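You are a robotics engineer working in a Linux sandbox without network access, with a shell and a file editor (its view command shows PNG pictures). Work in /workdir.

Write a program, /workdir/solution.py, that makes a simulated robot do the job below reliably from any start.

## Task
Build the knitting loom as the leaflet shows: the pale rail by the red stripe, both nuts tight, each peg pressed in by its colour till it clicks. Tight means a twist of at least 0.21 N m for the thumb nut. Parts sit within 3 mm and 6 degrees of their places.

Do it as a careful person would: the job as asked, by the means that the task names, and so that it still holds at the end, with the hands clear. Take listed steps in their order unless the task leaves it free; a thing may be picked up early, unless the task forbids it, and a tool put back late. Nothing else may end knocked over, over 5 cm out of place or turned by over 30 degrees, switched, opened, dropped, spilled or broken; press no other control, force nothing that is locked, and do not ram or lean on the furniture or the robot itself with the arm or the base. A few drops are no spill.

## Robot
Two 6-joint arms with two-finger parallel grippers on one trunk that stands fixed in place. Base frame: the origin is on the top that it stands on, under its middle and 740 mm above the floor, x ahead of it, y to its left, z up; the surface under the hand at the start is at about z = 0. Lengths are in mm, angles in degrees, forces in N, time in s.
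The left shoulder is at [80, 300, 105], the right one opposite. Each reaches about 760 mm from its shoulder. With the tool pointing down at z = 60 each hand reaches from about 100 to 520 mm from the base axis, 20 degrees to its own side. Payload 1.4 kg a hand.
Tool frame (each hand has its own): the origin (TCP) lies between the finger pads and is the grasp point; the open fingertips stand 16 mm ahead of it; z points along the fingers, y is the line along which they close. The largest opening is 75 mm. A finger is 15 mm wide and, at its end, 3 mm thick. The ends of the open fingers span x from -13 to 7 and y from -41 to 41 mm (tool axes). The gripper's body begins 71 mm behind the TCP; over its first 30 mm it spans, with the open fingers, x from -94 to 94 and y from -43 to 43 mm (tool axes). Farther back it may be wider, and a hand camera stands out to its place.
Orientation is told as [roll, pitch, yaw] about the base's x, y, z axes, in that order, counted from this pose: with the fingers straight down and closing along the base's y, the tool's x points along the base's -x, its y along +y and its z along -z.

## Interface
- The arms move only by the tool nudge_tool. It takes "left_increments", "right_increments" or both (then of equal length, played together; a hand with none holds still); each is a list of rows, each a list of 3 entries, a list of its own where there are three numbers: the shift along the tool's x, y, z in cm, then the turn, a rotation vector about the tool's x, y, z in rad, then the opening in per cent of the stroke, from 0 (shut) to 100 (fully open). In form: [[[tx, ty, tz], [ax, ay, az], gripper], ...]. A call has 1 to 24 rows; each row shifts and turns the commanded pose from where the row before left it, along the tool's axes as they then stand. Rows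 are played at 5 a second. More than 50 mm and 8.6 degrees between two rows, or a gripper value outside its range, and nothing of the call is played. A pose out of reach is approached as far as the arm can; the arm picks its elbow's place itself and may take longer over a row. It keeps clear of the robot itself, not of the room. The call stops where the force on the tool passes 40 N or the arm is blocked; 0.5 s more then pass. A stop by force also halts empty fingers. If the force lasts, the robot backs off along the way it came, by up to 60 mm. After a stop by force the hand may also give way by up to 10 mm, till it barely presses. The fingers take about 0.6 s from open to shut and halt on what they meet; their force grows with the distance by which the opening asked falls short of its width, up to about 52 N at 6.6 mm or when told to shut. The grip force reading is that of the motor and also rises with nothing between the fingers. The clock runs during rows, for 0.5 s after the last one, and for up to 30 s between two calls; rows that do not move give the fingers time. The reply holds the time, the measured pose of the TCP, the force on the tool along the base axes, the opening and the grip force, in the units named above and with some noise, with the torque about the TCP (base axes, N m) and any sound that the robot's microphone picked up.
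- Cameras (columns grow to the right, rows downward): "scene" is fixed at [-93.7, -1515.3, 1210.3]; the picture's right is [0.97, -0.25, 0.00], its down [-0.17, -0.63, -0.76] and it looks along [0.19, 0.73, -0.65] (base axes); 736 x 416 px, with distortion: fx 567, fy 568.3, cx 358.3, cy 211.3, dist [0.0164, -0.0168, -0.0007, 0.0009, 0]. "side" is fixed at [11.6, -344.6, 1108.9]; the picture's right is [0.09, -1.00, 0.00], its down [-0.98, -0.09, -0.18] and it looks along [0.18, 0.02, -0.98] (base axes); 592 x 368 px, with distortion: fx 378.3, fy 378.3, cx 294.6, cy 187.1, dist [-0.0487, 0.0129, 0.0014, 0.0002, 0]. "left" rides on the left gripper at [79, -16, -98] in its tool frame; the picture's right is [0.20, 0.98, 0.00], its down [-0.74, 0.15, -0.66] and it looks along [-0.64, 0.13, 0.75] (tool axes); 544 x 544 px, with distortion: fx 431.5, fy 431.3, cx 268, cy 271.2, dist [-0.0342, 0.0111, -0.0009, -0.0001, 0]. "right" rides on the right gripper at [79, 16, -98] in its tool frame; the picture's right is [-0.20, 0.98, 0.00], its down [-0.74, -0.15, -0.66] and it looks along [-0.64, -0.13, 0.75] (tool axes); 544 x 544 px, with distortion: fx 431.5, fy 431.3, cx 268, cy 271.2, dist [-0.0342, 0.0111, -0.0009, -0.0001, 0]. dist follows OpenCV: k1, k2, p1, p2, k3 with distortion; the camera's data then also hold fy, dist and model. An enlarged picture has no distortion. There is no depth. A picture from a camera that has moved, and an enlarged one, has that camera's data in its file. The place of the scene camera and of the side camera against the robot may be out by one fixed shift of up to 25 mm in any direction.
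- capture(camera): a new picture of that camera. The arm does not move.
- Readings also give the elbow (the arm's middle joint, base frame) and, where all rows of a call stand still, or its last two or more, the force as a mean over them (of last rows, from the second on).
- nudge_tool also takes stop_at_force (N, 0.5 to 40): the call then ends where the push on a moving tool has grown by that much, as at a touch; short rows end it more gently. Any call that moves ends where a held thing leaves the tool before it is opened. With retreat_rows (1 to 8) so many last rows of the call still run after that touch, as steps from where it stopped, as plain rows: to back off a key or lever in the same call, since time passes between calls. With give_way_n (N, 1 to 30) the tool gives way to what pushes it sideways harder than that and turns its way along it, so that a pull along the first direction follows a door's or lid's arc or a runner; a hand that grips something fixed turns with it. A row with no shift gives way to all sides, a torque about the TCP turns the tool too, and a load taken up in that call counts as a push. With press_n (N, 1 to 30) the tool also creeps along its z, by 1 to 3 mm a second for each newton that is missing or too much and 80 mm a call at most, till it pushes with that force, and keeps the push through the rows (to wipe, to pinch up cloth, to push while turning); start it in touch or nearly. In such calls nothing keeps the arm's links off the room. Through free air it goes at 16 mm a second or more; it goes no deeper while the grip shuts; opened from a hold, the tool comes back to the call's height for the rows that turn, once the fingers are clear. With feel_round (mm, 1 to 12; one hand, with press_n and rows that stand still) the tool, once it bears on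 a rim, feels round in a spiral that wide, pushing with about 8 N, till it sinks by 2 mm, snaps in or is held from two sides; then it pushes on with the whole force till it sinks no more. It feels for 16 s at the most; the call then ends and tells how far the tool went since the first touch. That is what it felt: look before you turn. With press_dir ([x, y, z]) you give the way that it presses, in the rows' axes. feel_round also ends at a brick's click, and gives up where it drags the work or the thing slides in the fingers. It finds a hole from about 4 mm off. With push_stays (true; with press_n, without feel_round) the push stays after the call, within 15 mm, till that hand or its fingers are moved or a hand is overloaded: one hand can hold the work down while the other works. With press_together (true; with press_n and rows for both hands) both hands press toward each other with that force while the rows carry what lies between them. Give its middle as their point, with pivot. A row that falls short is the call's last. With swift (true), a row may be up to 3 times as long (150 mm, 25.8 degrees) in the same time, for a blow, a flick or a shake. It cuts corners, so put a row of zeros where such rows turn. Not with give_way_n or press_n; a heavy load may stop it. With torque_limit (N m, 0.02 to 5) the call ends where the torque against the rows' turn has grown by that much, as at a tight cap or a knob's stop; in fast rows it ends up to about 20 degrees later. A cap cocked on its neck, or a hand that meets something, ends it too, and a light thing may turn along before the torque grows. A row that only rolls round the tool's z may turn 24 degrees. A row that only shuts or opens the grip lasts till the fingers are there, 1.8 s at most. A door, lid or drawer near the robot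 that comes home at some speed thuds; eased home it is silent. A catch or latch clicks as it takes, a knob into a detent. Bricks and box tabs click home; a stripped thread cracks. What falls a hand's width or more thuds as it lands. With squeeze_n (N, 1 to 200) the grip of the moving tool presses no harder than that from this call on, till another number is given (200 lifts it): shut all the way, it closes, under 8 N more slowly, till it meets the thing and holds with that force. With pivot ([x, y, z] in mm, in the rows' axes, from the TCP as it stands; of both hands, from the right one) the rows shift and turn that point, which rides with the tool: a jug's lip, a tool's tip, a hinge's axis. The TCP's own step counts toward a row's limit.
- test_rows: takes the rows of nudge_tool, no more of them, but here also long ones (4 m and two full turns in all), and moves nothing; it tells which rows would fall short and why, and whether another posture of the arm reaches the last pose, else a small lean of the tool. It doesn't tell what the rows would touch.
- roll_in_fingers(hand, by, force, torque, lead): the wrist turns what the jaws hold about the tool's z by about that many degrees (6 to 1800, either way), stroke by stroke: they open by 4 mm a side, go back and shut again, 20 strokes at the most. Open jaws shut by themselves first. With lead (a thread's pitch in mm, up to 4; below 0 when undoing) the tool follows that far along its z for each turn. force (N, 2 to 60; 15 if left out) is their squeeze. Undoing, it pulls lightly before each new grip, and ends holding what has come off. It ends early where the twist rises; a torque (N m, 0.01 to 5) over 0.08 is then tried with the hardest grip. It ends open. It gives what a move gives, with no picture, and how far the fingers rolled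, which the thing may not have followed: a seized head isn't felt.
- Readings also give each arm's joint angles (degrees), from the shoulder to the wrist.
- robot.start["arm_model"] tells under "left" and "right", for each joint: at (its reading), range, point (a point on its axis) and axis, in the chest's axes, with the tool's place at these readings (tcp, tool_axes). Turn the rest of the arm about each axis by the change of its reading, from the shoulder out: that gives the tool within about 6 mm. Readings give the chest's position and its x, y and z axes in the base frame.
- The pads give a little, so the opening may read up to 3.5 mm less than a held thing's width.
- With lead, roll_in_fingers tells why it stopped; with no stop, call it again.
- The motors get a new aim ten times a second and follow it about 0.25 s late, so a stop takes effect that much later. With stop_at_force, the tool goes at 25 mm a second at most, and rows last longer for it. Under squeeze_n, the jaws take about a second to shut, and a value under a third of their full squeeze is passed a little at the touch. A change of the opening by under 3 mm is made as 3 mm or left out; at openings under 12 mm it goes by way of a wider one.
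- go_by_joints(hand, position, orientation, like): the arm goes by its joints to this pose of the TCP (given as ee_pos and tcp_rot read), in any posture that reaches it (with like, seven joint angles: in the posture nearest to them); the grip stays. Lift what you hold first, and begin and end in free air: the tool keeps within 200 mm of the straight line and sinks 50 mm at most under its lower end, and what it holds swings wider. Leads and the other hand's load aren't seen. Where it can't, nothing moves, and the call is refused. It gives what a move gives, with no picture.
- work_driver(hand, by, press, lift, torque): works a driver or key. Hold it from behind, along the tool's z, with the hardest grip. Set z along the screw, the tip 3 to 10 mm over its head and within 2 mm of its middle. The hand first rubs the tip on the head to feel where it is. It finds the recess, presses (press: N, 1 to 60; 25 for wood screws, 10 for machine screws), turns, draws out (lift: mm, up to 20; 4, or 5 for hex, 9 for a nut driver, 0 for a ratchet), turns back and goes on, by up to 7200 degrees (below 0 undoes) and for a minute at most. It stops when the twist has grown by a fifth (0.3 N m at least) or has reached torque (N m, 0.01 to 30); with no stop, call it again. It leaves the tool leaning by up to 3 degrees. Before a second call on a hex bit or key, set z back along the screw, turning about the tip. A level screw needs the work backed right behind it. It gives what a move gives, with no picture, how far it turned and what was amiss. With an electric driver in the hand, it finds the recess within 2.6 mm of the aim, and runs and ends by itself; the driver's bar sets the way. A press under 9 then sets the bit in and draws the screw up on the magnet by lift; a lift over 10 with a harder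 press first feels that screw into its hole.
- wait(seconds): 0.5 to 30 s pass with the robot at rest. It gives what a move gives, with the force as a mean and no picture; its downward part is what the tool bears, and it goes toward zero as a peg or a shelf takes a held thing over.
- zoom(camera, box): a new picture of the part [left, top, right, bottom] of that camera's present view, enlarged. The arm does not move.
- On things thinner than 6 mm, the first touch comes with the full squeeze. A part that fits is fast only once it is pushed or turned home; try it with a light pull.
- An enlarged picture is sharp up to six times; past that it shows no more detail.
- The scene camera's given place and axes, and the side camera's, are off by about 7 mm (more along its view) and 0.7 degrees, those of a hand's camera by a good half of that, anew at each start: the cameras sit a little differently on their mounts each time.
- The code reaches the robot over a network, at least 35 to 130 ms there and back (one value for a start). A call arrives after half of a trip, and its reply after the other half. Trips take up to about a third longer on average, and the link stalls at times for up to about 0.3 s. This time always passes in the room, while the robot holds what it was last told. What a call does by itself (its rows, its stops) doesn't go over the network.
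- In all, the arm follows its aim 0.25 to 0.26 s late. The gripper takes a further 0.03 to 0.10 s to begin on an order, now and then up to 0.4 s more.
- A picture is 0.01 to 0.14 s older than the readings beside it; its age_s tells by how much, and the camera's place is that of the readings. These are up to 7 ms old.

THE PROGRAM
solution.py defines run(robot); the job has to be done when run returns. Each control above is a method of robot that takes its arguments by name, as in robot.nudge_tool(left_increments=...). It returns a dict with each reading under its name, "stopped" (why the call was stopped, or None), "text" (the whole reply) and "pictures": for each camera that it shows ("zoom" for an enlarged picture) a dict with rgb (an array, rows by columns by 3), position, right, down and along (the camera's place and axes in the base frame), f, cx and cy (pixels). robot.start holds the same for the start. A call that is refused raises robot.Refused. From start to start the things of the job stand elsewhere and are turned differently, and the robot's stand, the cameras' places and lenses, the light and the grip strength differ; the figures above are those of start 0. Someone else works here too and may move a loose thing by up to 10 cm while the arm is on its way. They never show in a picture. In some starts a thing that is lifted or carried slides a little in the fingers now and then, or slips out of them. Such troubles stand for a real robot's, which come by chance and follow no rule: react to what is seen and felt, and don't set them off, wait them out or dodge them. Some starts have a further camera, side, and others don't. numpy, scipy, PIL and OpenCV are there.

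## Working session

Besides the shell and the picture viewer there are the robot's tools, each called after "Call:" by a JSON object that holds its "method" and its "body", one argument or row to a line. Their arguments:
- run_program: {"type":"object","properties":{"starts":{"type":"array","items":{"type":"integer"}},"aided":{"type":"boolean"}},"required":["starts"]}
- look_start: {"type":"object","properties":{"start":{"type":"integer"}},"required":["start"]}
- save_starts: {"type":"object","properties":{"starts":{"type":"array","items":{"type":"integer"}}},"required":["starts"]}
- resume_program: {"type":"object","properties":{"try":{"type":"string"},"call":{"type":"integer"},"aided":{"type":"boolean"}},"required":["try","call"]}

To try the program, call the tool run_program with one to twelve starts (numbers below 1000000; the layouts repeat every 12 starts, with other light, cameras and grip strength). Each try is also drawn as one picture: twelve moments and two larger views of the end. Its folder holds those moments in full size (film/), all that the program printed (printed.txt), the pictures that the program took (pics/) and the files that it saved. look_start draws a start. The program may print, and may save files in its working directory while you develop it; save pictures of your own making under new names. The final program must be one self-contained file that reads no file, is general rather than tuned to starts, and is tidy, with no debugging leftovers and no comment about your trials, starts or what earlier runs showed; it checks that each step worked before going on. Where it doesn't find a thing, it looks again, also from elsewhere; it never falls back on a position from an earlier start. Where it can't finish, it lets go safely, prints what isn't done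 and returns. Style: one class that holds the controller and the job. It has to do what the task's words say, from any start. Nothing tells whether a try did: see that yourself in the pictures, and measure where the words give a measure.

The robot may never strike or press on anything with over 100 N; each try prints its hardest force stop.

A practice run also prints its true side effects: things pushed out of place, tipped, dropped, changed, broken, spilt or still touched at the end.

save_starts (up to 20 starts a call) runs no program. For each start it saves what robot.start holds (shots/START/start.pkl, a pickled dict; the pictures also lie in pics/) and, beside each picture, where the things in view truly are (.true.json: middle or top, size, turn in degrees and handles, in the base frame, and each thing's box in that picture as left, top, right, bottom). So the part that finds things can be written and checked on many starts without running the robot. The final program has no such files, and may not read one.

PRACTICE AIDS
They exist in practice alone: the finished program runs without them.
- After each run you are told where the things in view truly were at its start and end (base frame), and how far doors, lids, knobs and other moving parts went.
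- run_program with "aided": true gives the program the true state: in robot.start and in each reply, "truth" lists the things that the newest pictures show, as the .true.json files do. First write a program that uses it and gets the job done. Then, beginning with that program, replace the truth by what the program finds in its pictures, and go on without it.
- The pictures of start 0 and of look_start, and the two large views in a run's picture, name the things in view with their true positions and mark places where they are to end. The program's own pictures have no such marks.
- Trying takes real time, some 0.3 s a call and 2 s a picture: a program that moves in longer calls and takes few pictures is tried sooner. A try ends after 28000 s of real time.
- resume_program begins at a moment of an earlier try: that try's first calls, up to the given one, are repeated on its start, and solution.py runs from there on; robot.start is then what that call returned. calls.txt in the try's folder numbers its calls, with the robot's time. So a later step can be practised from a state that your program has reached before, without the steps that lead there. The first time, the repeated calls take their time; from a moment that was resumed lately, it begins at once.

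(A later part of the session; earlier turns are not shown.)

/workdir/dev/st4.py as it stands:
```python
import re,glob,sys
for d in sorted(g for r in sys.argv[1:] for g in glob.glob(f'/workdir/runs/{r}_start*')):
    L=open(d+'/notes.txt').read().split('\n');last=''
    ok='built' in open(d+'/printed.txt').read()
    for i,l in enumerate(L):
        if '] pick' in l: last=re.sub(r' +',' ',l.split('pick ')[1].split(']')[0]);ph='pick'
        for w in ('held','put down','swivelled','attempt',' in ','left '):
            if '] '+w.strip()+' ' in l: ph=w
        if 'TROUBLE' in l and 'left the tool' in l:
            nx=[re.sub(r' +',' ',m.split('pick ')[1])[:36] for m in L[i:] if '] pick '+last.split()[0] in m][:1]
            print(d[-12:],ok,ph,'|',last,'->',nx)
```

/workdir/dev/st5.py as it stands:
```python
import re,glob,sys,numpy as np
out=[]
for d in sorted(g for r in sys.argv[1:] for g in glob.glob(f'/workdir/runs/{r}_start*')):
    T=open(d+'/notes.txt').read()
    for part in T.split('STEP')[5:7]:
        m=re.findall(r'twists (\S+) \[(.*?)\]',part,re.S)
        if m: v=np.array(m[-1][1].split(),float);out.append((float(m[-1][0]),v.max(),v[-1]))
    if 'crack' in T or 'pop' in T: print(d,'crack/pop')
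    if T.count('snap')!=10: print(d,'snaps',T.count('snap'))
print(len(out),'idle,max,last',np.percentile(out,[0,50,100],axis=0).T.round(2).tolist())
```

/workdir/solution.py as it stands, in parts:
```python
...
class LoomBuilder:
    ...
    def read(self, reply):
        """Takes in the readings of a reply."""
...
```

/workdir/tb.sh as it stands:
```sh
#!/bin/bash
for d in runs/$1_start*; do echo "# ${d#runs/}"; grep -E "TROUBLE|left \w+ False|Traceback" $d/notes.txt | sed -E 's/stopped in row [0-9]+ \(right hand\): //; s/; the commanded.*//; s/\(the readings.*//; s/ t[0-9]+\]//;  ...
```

Call:
{"method": "run_program", "body": {
  "starts": [198,199,200,201,202,203,204,205,206,207,208,209],
  "aided": false
}}

```text
start 198: the program ran to its end; ended at 1545 s after 1226 calls; force stops 0; side effects: none; picture: runs/035_start198/film.png
truly, at the start (base frame, mm): knitting loom stand middle [268.0, -250.0, 41.0], turned -94.0 degrees; pale rail middle [384.0, -166.0, 11.0], turned -86.0 degrees; dark rail middle [461.0, -297.0, 11.0], turned -88.0 degrees; clamp bar middle [279.0, -21.0, 7.0], turned -169.0 degrees; clamp bar middle [131.0, -123.0, 7.0], turned 13.0 degrees; orange loom peg middle [102.0, -454.0, 7.0], turned -142.0 degrees; teal loom peg middle [386.0, -486.0, 7.0], turned 88.0 degrees; orange loom peg middle [196.0, -484.0, 7.0], turned -167.0 degrees; teal loom peg middle [288.0, -592.0, 34.0], turned 90.0 degrees; orange loom peg middle [181.0, -683.0, 7.0], turned -121.0 degrees; teal loom peg middle [160.0, -520.0, 7.0], turned 95.0 degrees; orange loom peg middle [387.0, -375.0, 7.0], turned 108.0 degrees; teal loom peg middle [355.0, -743.0, 7.0], turned -73.0 degrees; orange loom peg middle [380.0, -589.0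, 7.0], turned -63.0 degrees; teal loom peg middle [83.0, -592.0, 7.0], turned -65.0 degrees; thumb nut middle [130.0, 27.0, 8.0], turned 127.0 degrees
truly, at the end (base frame, mm): knitting loom stand middle [268.0, -250.0, 41.0], turned -94.0 degrees; pale rail middle [239.0, -247.0, 45.0], turned -93.0 degrees; dark rail middle [295.0, -251.0, 45.0], turned 87.0 degrees; clamp bar middle [259.0, -379.0, 63.0], turned 87.0 degrees; clamp bar middle [275.0, -120.0, 63.0], turned -93.0 degrees; orange loom peg middle [298.0, -211.0, 73.0], turned -162.0 degrees; teal loom peg middle [300.0, -171.0, 73.0], turned -166.0 degrees; orange loom peg middle [239.0, -247.0, 72.0], turned 173.0 degrees; teal loom peg middle [291.0, -331.0, 73.0], turned 166.0 degrees; orange loom peg middle [244.0, -168.0, 73.0], turned -147.0 degrees; teal loom peg middle [295.0, -251.0, 72.0], turned 179.0 degrees; orange loom peg middle [293.0, -291.0, 73.0], turned 177.0 degrees; teal loom peg middle [237.0, -287.0, 73.0], turned 176.0 degrees; orange loom peg middle [235.0, -327.0, 73.0], turned 118.0 degrees; teal loom peg middle [242.0, -208.0, 72.0], turned -151.0 degrees; thumb nut middle [276.0, -120.0, 77.0], turned 171.0 degrees
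The loom is built.

start 199: the program ran to its end; ended at 1686 s after 1414 calls; force stops 0; side effects: none; picture: runs/035_start199/film.png
truly, at the start (base frame, mm): knitting loom stand middle [261.0, -265.0, 41.0], turned -87.0 degrees; pale rail middle [379.0, -235.0, 11.0], turned -90.0 degrees; dark rail middle [435.0, -232.0, 11.0], turned -86.0 degrees; clamp bar middle [429.0, -15.0, 7.0], turned 158.0 degrees; clamp bar middle [185.0, -42.0, 7.0], turned -75.0 degrees; orange loom peg middle [243.0, -466.0, 34.0], turned 90.0 degrees; teal loom peg middle [347.0, -523.0, 7.0], turned -46.0 degrees; orange loom peg middle [68.0, -472.0, 7.0], turned -87.0 degrees; teal loom peg middle [431.0, -510.0, 7.0], turned 172.0 degrees; orange loom peg middle [203.0, -707.0, 7.0], turned -130.0 degrees; teal loom peg middle [243.0, -550.0, 34.0], turned 90.0 degrees; orange loom peg middle [387.0, -453.0, 7.0], turned 169.0 degrees; teal loom peg middle [283.0, -726.0, 7.0], turned 93.0 degrees; orange loom peg middle [371.0, -607.0, 7.0], turned -67.0 degrees; teal loom peg middle [192.0, -558.0, 7.0], turned 83.0 degrees; thumb nut middle [270.0, 52.0, 8.0], turned -119.0 degrees
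truly, at the end (base frame, mm): knitting loom stand middle [261.0, -265.0, 41.0], turned -87.0 degrees; pale rail middle [233.0, -267.0, 45.0], turned -87.0 degrees; dark rail middle [289.0, -265.0, 45.0], turned -87.0 degrees; clamp bar middle [267.0, -395.0, 63.0], turned 93.0 degrees; clamp bar middle [256.0, -135.0, 63.0], turned -88.0 degrees; orange loom peg middle [291.0, -305.0, 73.0], turned 155.0 degrees; teal loom peg middle [285.0, -185.0, 73.0], turned -155.0 degrees; orange loom peg middle [287.0, -225.0, 73.0], turned 170.0 degrees; teal loom peg middle [235.0, -307.0, 73.0], turned 170.0 degrees; orange loom peg middle [229.0, -187.0, 73.0], turned -153.0 degrees; teal loom peg middle [292.0, -345.0, 72.0], turned 154.0 degrees; orange loom peg middle [233.0, -267.0, 73.0], turned 171.0 degrees; teal loom peg middle [231.0, -227.0, 72.0], turned -138.0 degrees; orange loom peg middle [237.0, -347.0, 72.0], turned -118.0 degrees; teal loom peg middle [289.0, -265.0, 72.0], turned -170.0 degrees; thumb nut middle [255.0, -135.0, 77.0], turned -43.0 degrees
The loom is built.

start 200: the program ran to its end; ended at 1746 s after 1311 calls; force stops 0; side effects: none; picture: runs/035_start200/film.png
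truly, at the start (base frame, mm): knitting loom stand middle [280.0, -200.0, 41.0], turned -90.0 degrees; pale rail middle [411.0, -224.0, 11.0], turned -93.0 degrees; dark rail middle [479.0, -90.0, 11.0], turned 94.0 degrees; clamp bar middle [390.0, 52.0, 7.0], turned -69.0 degrees; clamp bar middle [266.0, 15.0, 7.0], turned -123.0 degrees; orange loom peg middle [156.0, -274.0, 7.0], turned -158.0 degrees; teal loom peg middle [473.0, -434.0, 7.0], turned -103.0 degrees; orange loom peg middle [243.0, -458.0, 34.0], turned 90.0 degrees; teal loom peg middle [405.0, -533.0, 7.0], turned 13.0 degrees; orange loom peg middle [164.0, -502.0, 7.0], turned -151.0 degrees; teal loom peg middle [243.0, -500.0, 34.0], turned 90.0 degrees; orange loom peg middle [430.0, -410.0, 7.0], turned 81.0 degrees; teal loom peg middle [176.0, -675.0, 7.0], turned -115.0 degrees; orange loom peg middle [288.0, -500.0, 34.0], turned 90.0 degrees; teal loom peg middle [243.0, -542.0, 34.0], turned 90.0 degrees; thumb nut middle [163.0, 126.0, 8.0], turned 163.0 degrees
truly, at the end (base frame, mm): knitting loom stand middle [280.0, -200.0, 41.0], turned -90.0 degrees; pale rail middle [252.0, -201.0, 45.0], turned -90.0 degrees; dark rail middle [308.0, -201.0, 45.0], turned -90.0 degrees; clamp bar middle [279.0, -329.0, 63.0], turned -90.0 degrees; clamp bar middle [279.0, -71.0, 63.0], turned 90.0 degrees; orange loom peg middle [252.0, -281.0, 73.0], turned -180.0 degrees; teal loom peg middle [307.0, -281.0, 72.0], turned -163.0 degrees; orange loom peg middle [308.0, -161.0, 72.0], turned 171.0 degrees; teal loom peg middle [252.0, -161.0, 73.0], turned -141.0 degrees; orange loom peg middle [252.0, -121.0, 72.0], turned -123.0 degrees; teal loom peg middle [308.0, -121.0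, 73.0], turned -150.0 degrees; teal loom peg middle [252.0, -241.0, 72.0], turned -146.0 degrees; orange loom peg middle [307.0, -241.0, 72.0], turned 170.0 degrees; teal loom peg middle [308.0, -201.0, 72.0], turned -169.0 degrees; thumb nut middle [280.0, -70.0, 77.0], turned -85.0 degrees; thumb nut middle [280.0, -330.0, 77.0], turned 165.0 degrees
The loom is built.

start 201: the program ran to its end; ended at 1385 s after 1067 calls; force stops 0; side effects: none; picture: runs/035_start201/film.png
truly, at the start (base frame, mm): knitting loom stand middle [267.0, -253.0, 41.0], turned -85.0 degrees; pale rail middle [381.0, -242.0, 11.0], turned -92.0 degrees; dark rail middle [444.0, -226.0, 11.0], turned -90.0 degrees; clamp bar middle [378.0, 6.0, 7.0], turned -42.0 degrees; clamp bar middle [248.0, -14.0, 7.0], turned -121.0 degrees; orange loom peg middle [150.0, -338.0, 7.0], turned 103.0 degrees; teal loom peg middle [414.0, -454.0, 7.0], turned 100.0 degrees; orange loom peg middle [243.0, -508.0, 34.0], turned 90.0 degrees; teal loom peg middle [322.0, -604.0, 7.0], turned 154.0 degrees; orange loom peg middle [123.0, -699.0, 7.0], turned -76.0 degrees; teal loom peg middle [243.0, -550.0, 34.0], turned 90.0 degrees; orange loom peg middle [363.0, -489.0, 7.0], turned 116.0 degrees; teal loom peg middle [344.0, -725.0, 7.0], turned -108.0 degrees; orange loom peg middle [350.0, -563.0, 7.0], turned 156.0 degrees; teal loom peg middle [90.0, -500.0, 7.0], turned 160.0 degrees; thumb nut middle [121.0, 47.0, 8.0], turned 126.0 degrees
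truly, at the end (base frame, mm): knitting loom stand middle [267.0, -252.0, 41.0], turned -85.0 degrees; pale rail middle [238.0, -255.0, 45.0], turned -85.0 degrees; dark rail middle [294.0, -250.0, 45.0], turned 95.0 degrees; clamp bar middle [278.0, -382.0, 63.0], turned -85.0 degrees; clamp bar middle [254.0, -124.0, 63.0], turned -84.0 degrees; orange loom peg middle [231.0, -175.0, 73.0], turned -145.0 degrees; teal loom peg middle [302.0, -330.0, 72.0], turned -7.0 degrees; orange loom peg middle [290.0, -211.0, 72.0], turned -164.0 degrees; teal loom peg middle [235.0, -215.0, 72.0], turned -151.0 degrees; orange loom peg middle [298.0, -290.0, 73.0], turned 171.0 degrees; teal loom peg middle [287.0, -171.0, 73.0], turned -164.0 degrees; orange loom peg middle [246.0, -335.0, 73.0], turned 169.0 degrees; teal loom peg middle [242.0, -295.0, 72.0], turned -152.0 degrees; orange loom peg middle [238.0, -255.0, 73.0], turned -152.0 degrees; teal loom peg middle [294.0, -250.0, 72.0], turned -154.0 degrees; thumb nut middle [255.0, -123.0, 77.0], turned 141.0 degrees
The loom is built.

start 202: the program ran to its end; ended at 1669 s after 1267 calls; force stops 0; side effects: none; picture: runs/035_start202/film.png
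truly, at the start (base frame, mm): knitting loom stand middle [280.0, -150.0, 41.0], turned -90.0 degrees; pale rail middle [403.0, -155.0, 11.0], turned -88.0 degrees; dark rail middle [478.0, -195.0, 11.0], turned 84.0 degrees; clamp bar middle [119.0, -127.0, 7.0], turned 99.0 degrees; clamp bar middle [352.0, 89.0, 7.0], turned -68.0 degrees; orange loom peg middle [171.0, -350.0, 7.0], turned 85.0 degrees; teal loom peg middle [323.0, -396.0, 7.0], turned 93.0 degrees; orange loom peg middle [243.0, -408.0, 34.0], turned 90.0 degrees; teal loom peg middle [364.0, -526.0, 7.0], turned 53.0 degrees; orange loom peg middle [187.0, -521.0, 7.0], turned -148.0 degrees; teal loom peg middle [243.0, -450.0, 34.0], turned 90.0 degrees; orange loom peg middle [393.0, -345.0, 7.0], turned 67.0 degrees; teal loom peg middle [352.0, -604.0, 7.0], turned -114.0 degrees; orange loom peg middle [430.0, -437.0, 7.0], turned 153.0 degrees; teal loom peg middle [243.0, -492.0, 34.0], turned 90.0 degrees; thumb nut middle [163.0, 180.0, 8.0], turned 153.0 degrees
truly, at the end (base frame, mm): knitting loom stand middle [280.0, -150.0, 41.0], turned -90.0 degrees; pale rail middle [252.0, -151.0, 45.0], turned -90.0 degrees; dark rail middle [308.0, -150.0, 45.0], turned 90.0 degrees; clamp bar middle [279.0, -20.0, 63.0], turned 90.0 degrees; clamp bar middle [279.0, -280.0, 63.0], turned -90.0 degrees; orange loom peg middle [308.0, -110.0, 73.0], turned -143.0 degrees; teal loom peg middle [252.0, -190.0, 73.0], turned -125.0 degrees; orange loom peg middle [308.0, -190.0, 73.0], turned 171.0 degrees; teal loom peg middle [308.0, -70.0, 73.0], turned -103.0 degrees; orange loom peg middle [252.0, -231.0, 72.0], turned -160.0 degrees; teal loom peg middle [308.0, -150.0, 72.0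], turned 170.0 degrees; orange loom peg middle [252.0, -151.0, 72.0], turned -150.0 degrees; teal loom peg middle [252.0, -111.0, 73.0], turned -120.0 degrees; orange loom peg middle [252.0, -71.0, 73.0], turned -137.0 degrees; teal loom peg middle [308.0, -230.0, 72.0], turned -169.0 degrees; thumb nut middle [280.0, -20.0, 77.0], turned -102.0 degrees
The loom is built.

start 203: the program ran to its end; ended at 1586 s after 1206 calls; force stops 0; side effects: none; picture: runs/035_start203/film.png
truly, at the start (base frame, mm): knitting loom stand middle [280.0, -150.0, 41.0], turned -90.0 degrees; pale rail middle [408.0, -187.0, 11.0], turned -88.0 degrees; dark rail middle [473.0, -135.0, 11.0], turned 93.0 degrees; clamp bar middle [169.0, 82.0, 7.0], turned -165.0 degrees; clamp bar middle [346.0, 85.0, 7.0], turned 86.0 degrees; orange loom peg middle [132.0, -185.0, 7.0], turned 85.0 degrees; teal loom peg middle [411.0, -403.0, 7.0], turned 83.0 degrees; orange loom peg middle [158.0, -372.0, 7.0], turned -4.0 degrees; teal loom peg middle [288.0, -492.0, 34.0], turned 90.0 degrees; orange loom peg middle [262.0, -596.0, 7.0], turned -85.0 degrees; teal loom peg middle [87.0, -422.0, 7.0], turned 162.0 degrees; orange loom peg middle [344.0, -336.0, 7.0], turned 138.0 degrees; teal loom peg middle [422.0, -508.0, 7.0], turned -89.0 degrees; orange loom peg middle [288.0, -450.0, 34.0], turned 90.0 degrees; teal loom peg middle [96.0, -499.0, 7.0], turned -90.0 degrees; thumb nut middle [64.0, 140.0, 8.0], turned -83.0 degrees
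truly, at the end (base frame, mm): knitting loom stand middle [280.0, -150.0, 41.0], turned -90.0 degrees; pale rail middle [252.0, -151.0, 45.0], turned -90.0 degrees; dark rail middle [307.0, -150.0, 45.0], turned 90.0 degrees; clamp bar middle [279.0, -20.0, 63.0], turned 90.0 degrees; clamp bar middle [279.0, -280.0, 63.0], turned 90.0 degrees; orange loom peg middle [252.0, -71.0, 72.0], turned -138.0 degrees; teal loom peg middle [308.0, -230.0, 72.0], turned -174.0 degrees; orange loom peg middle [252.0, -231.0, 73.0], turned -178.0 degrees; teal loom peg middle [307.0, -70.0, 73.0], turned -169.0 degrees; orange loom peg middle [252.0, -150.0, 73.0], turned -135.0 degrees; teal loom peg middle [307.0, -150.0, 72.0], turned -143.0 degrees; orange loom peg middle [307.0, -190.0, 72.0], turned -150.0 degrees; teal loom peg middle [252.0, -190.0, 73.0], turned -152.0 degrees; orange loom peg middle [307.0, -110.0, 73.0], turned -168.0 degrees; teal loom peg middle [252.0, -110.0, 72.0], turned 168.0 degrees; thumb nut middle [280.0, -20.0, 77.0], turned 89.0 degrees
The loom is built.

start 204: the program ran to its end; ended at 1525 s after 1068 calls; force stops 0; side effects: none; picture: runs/035_start204/film.png
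truly, at the start (base frame, mm): knitting loom stand middle [275.0, -252.0, 41.0], turned -93.0 degrees; pale rail middle [386.0, -237.0, 11.0], turned -91.0 degrees; dark rail middle [469.0, -269.0, 11.0], turned -85.0 degrees; clamp bar middle [167.0, -125.0, 7.0], turned -14.0 degrees; clamp bar middle [462.0, -21.0, 7.0], turned -128.0 degrees; orange loom peg middle [243.0, -466.0, 34.0], turned 90.0 degrees; teal loom peg middle [358.0, -522.0, 7.0], turned 126.0 degrees; orange loom peg middle [243.0, -508.0, 34.0], turned 90.0 degrees; teal loom peg middle [383.0, -604.0, 7.0], turned 90.0 degrees; orange loom peg middle [177.0, -615.0, 7.0], turned -78.0 degrees; teal loom peg middle [89.0, -442.0, 7.0], turned -14.0 degrees; orange loom peg middle [386.0, -459.0, 7.0], turned -137.0 degrees; teal loom peg middle [288.0, -634.0, 34.0], turned 90.0 degrees; orange loom peg middle [288.0, -550.0, 34.0], turned 90.0 degrees; teal loom peg middle [243.0, -592.0, 34.0], turned 90.0 degrees; thumb nut middle [62.0, 85.0, 8.0], turned 148.0 degrees
truly, at the end (base frame, mm): knitting loom stand middle [275.0, -252.0, 41.0], turned -93.0 degrees; pale rail middle [247.0, -251.0, 45.0], turned -93.0 degrees; dark rail middle [302.0, -254.0, 45.0], turned 87.0 degrees; clamp bar middle [282.0, -121.0, 63.0], turned -93.0 degrees; clamp bar middle [267.0, -381.0, 63.0], turned -93.0 degrees; orange loom peg middle [300.0, -294.0, 73.0], turned 149.0 degrees; teal loom peg middle [307.0, -174.0, 72.0], turned -164.0 degrees; orange loom peg middle [305.0, -214.0, 73.0], turned -173.0 degrees; teal loom peg middle [249.0, -211.0, 72.0], turned -130.0 degrees; orange loom peg middle [251.0, -171.0, 73.0], turned -128.0 degrees; teal loom peg middle [245.0, -291.0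, 72.0], turned 175.0 degrees; orange loom peg middle [247.0, -251.0, 73.0], turned -148.0 degrees; teal loom peg middle [302.0, -254.0, 73.0], turned -172.0 degrees; orange loom peg middle [243.0, -330.0, 73.0], turned 168.0 degrees; teal loom peg middle [298.0, -334.0, 72.0], turned 167.0 degrees; thumb nut middle [268.0, -382.0, 77.0], turned 161.0 degrees
The loom is built.

start 205: the program ran to its end; ended at 1407 s after 1139 calls; force stops 0; side effects: none; picture: runs/035_start205/film.png
truly, at the start (base frame, mm): knitting loom stand middle [243.0, -218.0, 41.0], turned -102.0 degrees; pale rail middle [412.0, -198.0, 11.0], turned -89.0 degrees; dark rail middle [466.0, -298.0, 11.0], turned 88.0 degrees; clamp bar middle [85.0, -39.0, 7.0], turned -2.0 degrees; clamp bar middle [261.0, 16.0, 7.0], turned 84.0 degrees; orange loom peg middle [324.0, -420.0, 7.0], turned -180.0 degrees; teal loom peg middle [386.0, -513.0, 7.0], turned 4.0 degrees; orange loom peg middle [243.0, -508.0, 34.0], turned 90.0 degrees; teal loom peg middle [433.0, -566.0, 7.0], turned -81.0 degrees; orange loom peg middle [112.0, -631.0, 7.0], turned -77.0 degrees; teal loom peg middle [243.0, -550.0, 34.0], turned 90.0 degrees; orange loom peg middle [327.0, -476.0, 7.0], turned 84.0 degrees; teal loom peg middle [366.0, -576.0, 7.0], turned -65.0 degrees; orange loom peg middle [288.0, -550.0, 34.0], turned 90.0 degrees; teal loom peg middle [243.0, -592.0, 34.0], turned 90.0 degrees; thumb nut middle [249.0, 236.0, 8.0], turned 77.0 degrees
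truly, at the end (base frame, mm): knitting loom stand middle [243.0, -218.0, 41.0], turned -102.0 degrees; pale rail middle [215.0, -212.0, 45.0], turned -102.0 degrees; dark rail middle [270.0, -224.0, 45.0], turned 78.0 degrees; clamp bar middle [215.0, -345.0, 63.0], turned -102.0 degrees; clamp bar middle [269.0, -91.0, 63.0], turned 78.0 degrees; orange loom peg middle [198.0, -290.0, 72.0], turned 178.0 degrees; teal loom peg middle [286.0, -146.0, 73.0], turned -143.0 degrees; teal loom peg middle [223.0, -173.0, 72.0], turned -108.0 degrees; orange loom peg middle [215.0, -212.0, 72.0], turned -146.0 degrees; teal loom peg middle [253.0, -302.0, 73.0], turned -180.0 degrees; orange loom peg middle [231.0, -134.0, 72.0], turned -139.0 degrees; teal loom peg middle [207.0, -251.0, 72.0], turned -164.0 degrees; orange loom peg middle [278.0, -185.0, 72.0], turned 178.0 degrees; thumb nut middle [215.0, -345.0, 77.0], turned -27.0 degrees; thumb nut middle [270.0, -91.0, 77.0], turned -12.0 degrees; peg holder middle [265.0, -551.0, 9.0], turned -90.0 degrees
The loom is built.

start 206: the program ran to its end; ended at 1384 s after 1032 calls; force stops 0; side effects: none; picture: runs/035_start206/film.png
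truly, at the start (base frame, mm): knitting loom stand middle [280.0, -250.0, 41.0], turned -90.0 degrees; pale rail middle [380.0, -236.0, 11.0], turned -94.0 degrees; dark rail middle [441.0, -377.0, 11.0], turned -89.0 degrees; clamp bar middle [349.0, 47.0, 7.0], turned -11.0 degrees; clamp bar middle [141.0, -136.0, 7.0], turned -122.0 degrees; orange loom peg middle [146.0, -444.0, 7.0], turned 9.0 degrees; teal loom peg middle [288.0, -508.0, 34.0], turned 90.0 degrees; orange loom peg middle [243.0, -508.0, 34.0], turned 90.0 degrees; teal loom peg middle [288.0, -592.0, 34.0], turned 90.0 degrees; orange loom peg middle [131.0, -643.0, 7.0], turned -46.0 degrees; teal loom peg middle [95.0, -503.0, 7.0], turned -103.0 degrees; orange loom peg middle [338.0, -479.0, 7.0], turned -139.0 degrees; teal loom peg middle [288.0, -634.0, 34.0], turned 90.0 degrees; orange loom peg middle [288.0, -550.0, 34.0], turned 90.0 degrees; teal loom peg middle [186.0, -547.0, 7.0], turned 85.0 degrees; thumb nut middle [285.0, 22.0, 8.0], turned -54.0 degrees
truly, at the end (base frame, mm): knitting loom stand middle [280.0, -250.0, 41.0], turned -90.0 degrees; pale rail middle [251.0, -251.0, 45.0], turned -90.0 degrees; dark rail middle [307.0, -251.0, 45.0], turned 90.0 degrees; clamp bar middle [279.0, -380.0, 63.0], turned -90.0 degrees; clamp bar middle [279.0, -121.0, 63.0], turned 90.0 degrees; orange loom peg middle [251.0, -171.0, 73.0], turned -147.0 degrees; teal loom peg middle [307.0, -171.0, 72.0], turned 171.0 degrees; orange loom peg middle [307.0, -291.0, 72.0], turned 172.0 degrees; teal loom peg middle [307.0, -331.0, 72.0], turned 170.0 degrees; orange loom peg middle [251.0, -331.0, 72.0], turned 161.0 degrees; teal loom peg middle [251.0, -291.0, 72.0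], turned -179.0 degrees; orange loom peg middle [251.0, -251.0, 72.0], turned 180.0 degrees; teal loom peg middle [307.0, -251.0, 72.0], turned -169.0 degrees; orange loom peg middle [307.0, -211.0, 73.0], turned -170.0 degrees; teal loom peg middle [251.0, -211.0, 72.0], turned -154.0 degrees; thumb nut middle [280.0, -120.0, 77.0], turned 19.0 degrees
The loom is built.

start 207: the program ran to its end; ended at 1462 s after 1107 calls; force stops 0; side effects: none; picture: runs/035_start207/film.png
truly, at the start (base frame, mm): knitting loom stand middle [265.0, -253.0, 41.0], turned -89.0 degrees; pale rail middle [379.0, -322.0, 11.0], turned -92.0 degrees; dark rail middle [468.0, -142.0, 11.0], turned -95.0 degrees; clamp bar middle [401.0, -12.0, 7.0], turned 176.0 degrees; clamp bar middle [140.0, -76.0, 7.0], turned 57.0 degrees; orange loom peg middle [165.0, -389.0, 7.0], turned 78.0 degrees; teal loom peg middle [288.0, -508.0, 34.0], turned 90.0 degrees; orange loom peg middle [70.0, -432.0, 7.0], turned -34.0 degrees; teal loom peg middle [385.0, -538.0, 7.0], turned 30.0 degrees; orange loom peg middle [133.0, -735.0, 7.0], turned -95.0 degrees; teal loom peg middle [152.0, -530.0, 7.0], turned 131.0 degrees; orange loom peg middle [288.0, -466.0, 34.0], turned 90.0 degrees; teal loom peg middle [431.0, -602.0, 7.0], turned 127.0 degrees; orange loom peg middle [288.0, -550.0, 34.0], turned 90.0 degrees; teal loom peg middle [243.0, -592.0, 34.0], turned 90.0 degrees; thumb nut middle [244.0, 74.0, 8.0], turned 126.0 degrees
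truly, at the end (base frame, mm): knitting loom stand middle [265.0, -253.0, 41.0], turned -89.0 degrees; pale rail middle [237.0, -254.0, 45.0], turned 91.0 degrees; dark rail middle [294.0, -253.0, 45.0], turned 91.0 degrees; clamp bar middle [267.0, -382.0, 63.0], turned 91.0 degrees; clamp bar middle [263.0, -123.0, 63.0], turned -89.0 degrees; orange loom peg middle [238.0, -334.0, 73.0], turned 170.0 degrees; teal loom peg middle [295.0, -333.0, 72.0], turned 150.0 degrees; orange loom peg middle [236.0, -173.0, 73.0], turned -156.0 degrees; teal loom peg middle [238.0, -294.0, 73.0], turned -178.0 degrees; orange loom peg middle [237.0, -253.0, 73.0], turned -158.0 degrees; teal loom peg middle [293.0, -173.0, 73.0], turned -149.0 degrees; orange loom peg middle [294.0, -293.0, 73.0], turned 150.0 degrees; teal loom peg middle [236.0, -213.0, 72.0], turned -157.0 degrees; orange loom peg middle [293.0, -213.0, 72.0], turned 171.0 degrees; teal loom peg middle [294.0, -253.0, 72.0], turned -167.0 degrees; thumb nut middle [267.0, -383.0, 77.0], turned 74.0 degrees
The loom is built.

start 208: the program ran to its end; ended at 1618 s after 1424 calls; force stops 0; side effects: none; picture: runs/035_start208/film.png
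truly, at the start (base frame, mm): knitting loom stand middle [280.0, -235.0, 41.0], turned -91.0 degrees; pale rail middle [390.0, -250.0, 11.0], turned -90.0 degrees; dark rail middle [446.0, -237.0, 11.0], turned -93.0 degrees; clamp bar middle [283.0, 21.0, 7.0], turned -72.0 degrees; clamp bar middle [111.0, -102.0, 7.0], turned 21.0 degrees; orange loom peg middle [131.0, -389.0, 7.0], turned 178.0 degrees; teal loom peg middle [420.0, -463.0, 7.0], turned -57.0 degrees; orange loom peg middle [149.0, -479.0, 7.0], turned 164.0 degrees; teal loom peg middle [282.0, -577.0, 34.0], turned 89.0 degrees; orange loom peg middle [130.0, -711.0, 7.0], turned 164.0 degrees; teal loom peg middle [238.0, -534.0, 34.0], turned 89.0 degrees; orange loom peg middle [337.0, -437.0, 7.0], turned -89.0 degrees; teal loom peg middle [339.0, -696.0, 7.0], turned -159.0 degrees; orange loom peg middle [283.0, -535.0, 34.0], turned 89.0 degrees; teal loom peg middle [155.0, -609.0, 7.0], turned 83.0 degrees; thumb nut middle [149.0, 85.0, 8.0], turned -37.0 degrees
truly, at the end (base frame, mm): knitting loom stand middle [280.0, -235.0, 41.0], turned -91.0 degrees; pale rail middle [252.0, -234.0, 45.0], turned -91.0 degrees; dark rail middle [308.0, -236.0, 45.0], turned -91.0 degrees; clamp bar middle [282.0, -105.0, 63.0], turned -91.0 degrees; clamp bar middle [277.0, -364.0, 63.0], turned -91.0 degrees; orange loom peg middle [251.0, -314.0, 73.0], turned 125.0 degrees; teal loom peg middle [253.0, -194.0, 72.0], turned -124.0 degrees; orange loom peg middle [254.0, -154.0, 73.0], turned -141.0 degrees; teal loom peg middle [308.0, -236.0, 73.0], turned 171.0 degrees; orange loom peg middle [252.0, -234.0, 72.0], turned 175.0 degrees; teal loom peg middle [306.0, -316.0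, 72.0], turned 149.0 degrees; orange loom peg middle [309.0, -196.0, 73.0], turned -34.0 degrees; teal loom peg middle [252.0, -274.0, 73.0], turned 145.0 degrees; orange loom peg middle [307.0, -276.0, 72.0], turned 167.0 degrees; teal loom peg middle [309.0, -156.0, 72.0], turned -156.0 degrees; thumb nut middle [283.0, -105.0, 77.0], turned -111.0 degrees
The loom is built.

start 209: the program ran to its end; ended at 1423 s after 1096 calls; force stops 0; side effects: none; picture: runs/035_start209/film.png
truly, at the start (base frame, mm): knitting loom stand middle [271.0, -258.0, 41.0], turned -90.0 degrees; pale rail middle [381.0, -245.0, 11.0], turned -93.0 degrees; dark rail middle [453.0, -258.0, 11.0], turned 99.0 degrees; clamp bar middle [476.0, -2.0, 7.0], turned -67.0 degrees; clamp bar middle [216.0, -27.0, 7.0], turned -102.0 degrees; orange loom peg middle [243.0, -466.0, 34.0], turned 90.0 degrees; teal loom peg middle [345.0, -521.0, 7.0], turned 53.0 degrees; orange loom peg middle [80.0, -502.0, 7.0], turned -90.0 degrees; teal loom peg middle [288.0, -592.0, 34.0], turned 90.0 degrees; orange loom peg middle [169.0, -702.0, 7.0], turned 161.0 degrees; teal loom peg middle [143.0, -524.0, 7.0], turned 69.0 degrees; orange loom peg middle [402.0, -437.0, 7.0], turned 171.0 degrees; teal loom peg middle [301.0, -696.0, 7.0], turned 173.0 degrees; orange loom peg middle [288.0, -550.0, 34.0], turned 90.0 degrees; teal loom peg middle [163.0, -577.0, 7.0], turned 142.0 degrees; thumb nut middle [306.0, 103.0, 8.0], turned 128.0 degrees
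truly, at the end (base frame, mm): knitting loom stand middle [271.0, -258.0, 41.0], turned -90.0 degrees; pale rail middle [243.0, -258.0, 45.0], turned -90.0 degrees; dark rail middle [299.0, -257.0, 45.0], turned 90.0 degrees; clamp bar middle [270.0, -388.0, 63.0], turned -90.0 degrees; clamp bar middle [270.0, -128.0, 63.0], turned -90.0 degrees; orange loom peg middle [299.0, -297.0, 72.0], turned 152.0 degrees; teal loom peg middle [243.0, -298.0, 73.0], turned -162.0 degrees; orange loom peg middle [242.0, -177.0, 72.0], turned -157.0 degrees; orange loom peg middle [243.0, -258.0, 73.0], turned -164.0 degrees; teal loom peg middle [298.0, -177.0, 73.0], turned -140.0 degrees; orange loom peg middle [243.0, -338.0, 72.0], turned 168.0 degrees; teal loom peg middle [243.0, -217.0, 73.0], turned -157.0 degrees; orange loom peg middle [298.0, -217.0, 73.0], turned -168.0 degrees; teal loom peg middle [299.0, -257.0, 73.0], turned -169.0 degrees; thumb nut middle [271.0, -388.0, 77.0], turned -139.0 degrees; thumb nut middle [270.0, -128.0, 77.0], turned -75.0 degrees
The loom is built.
```

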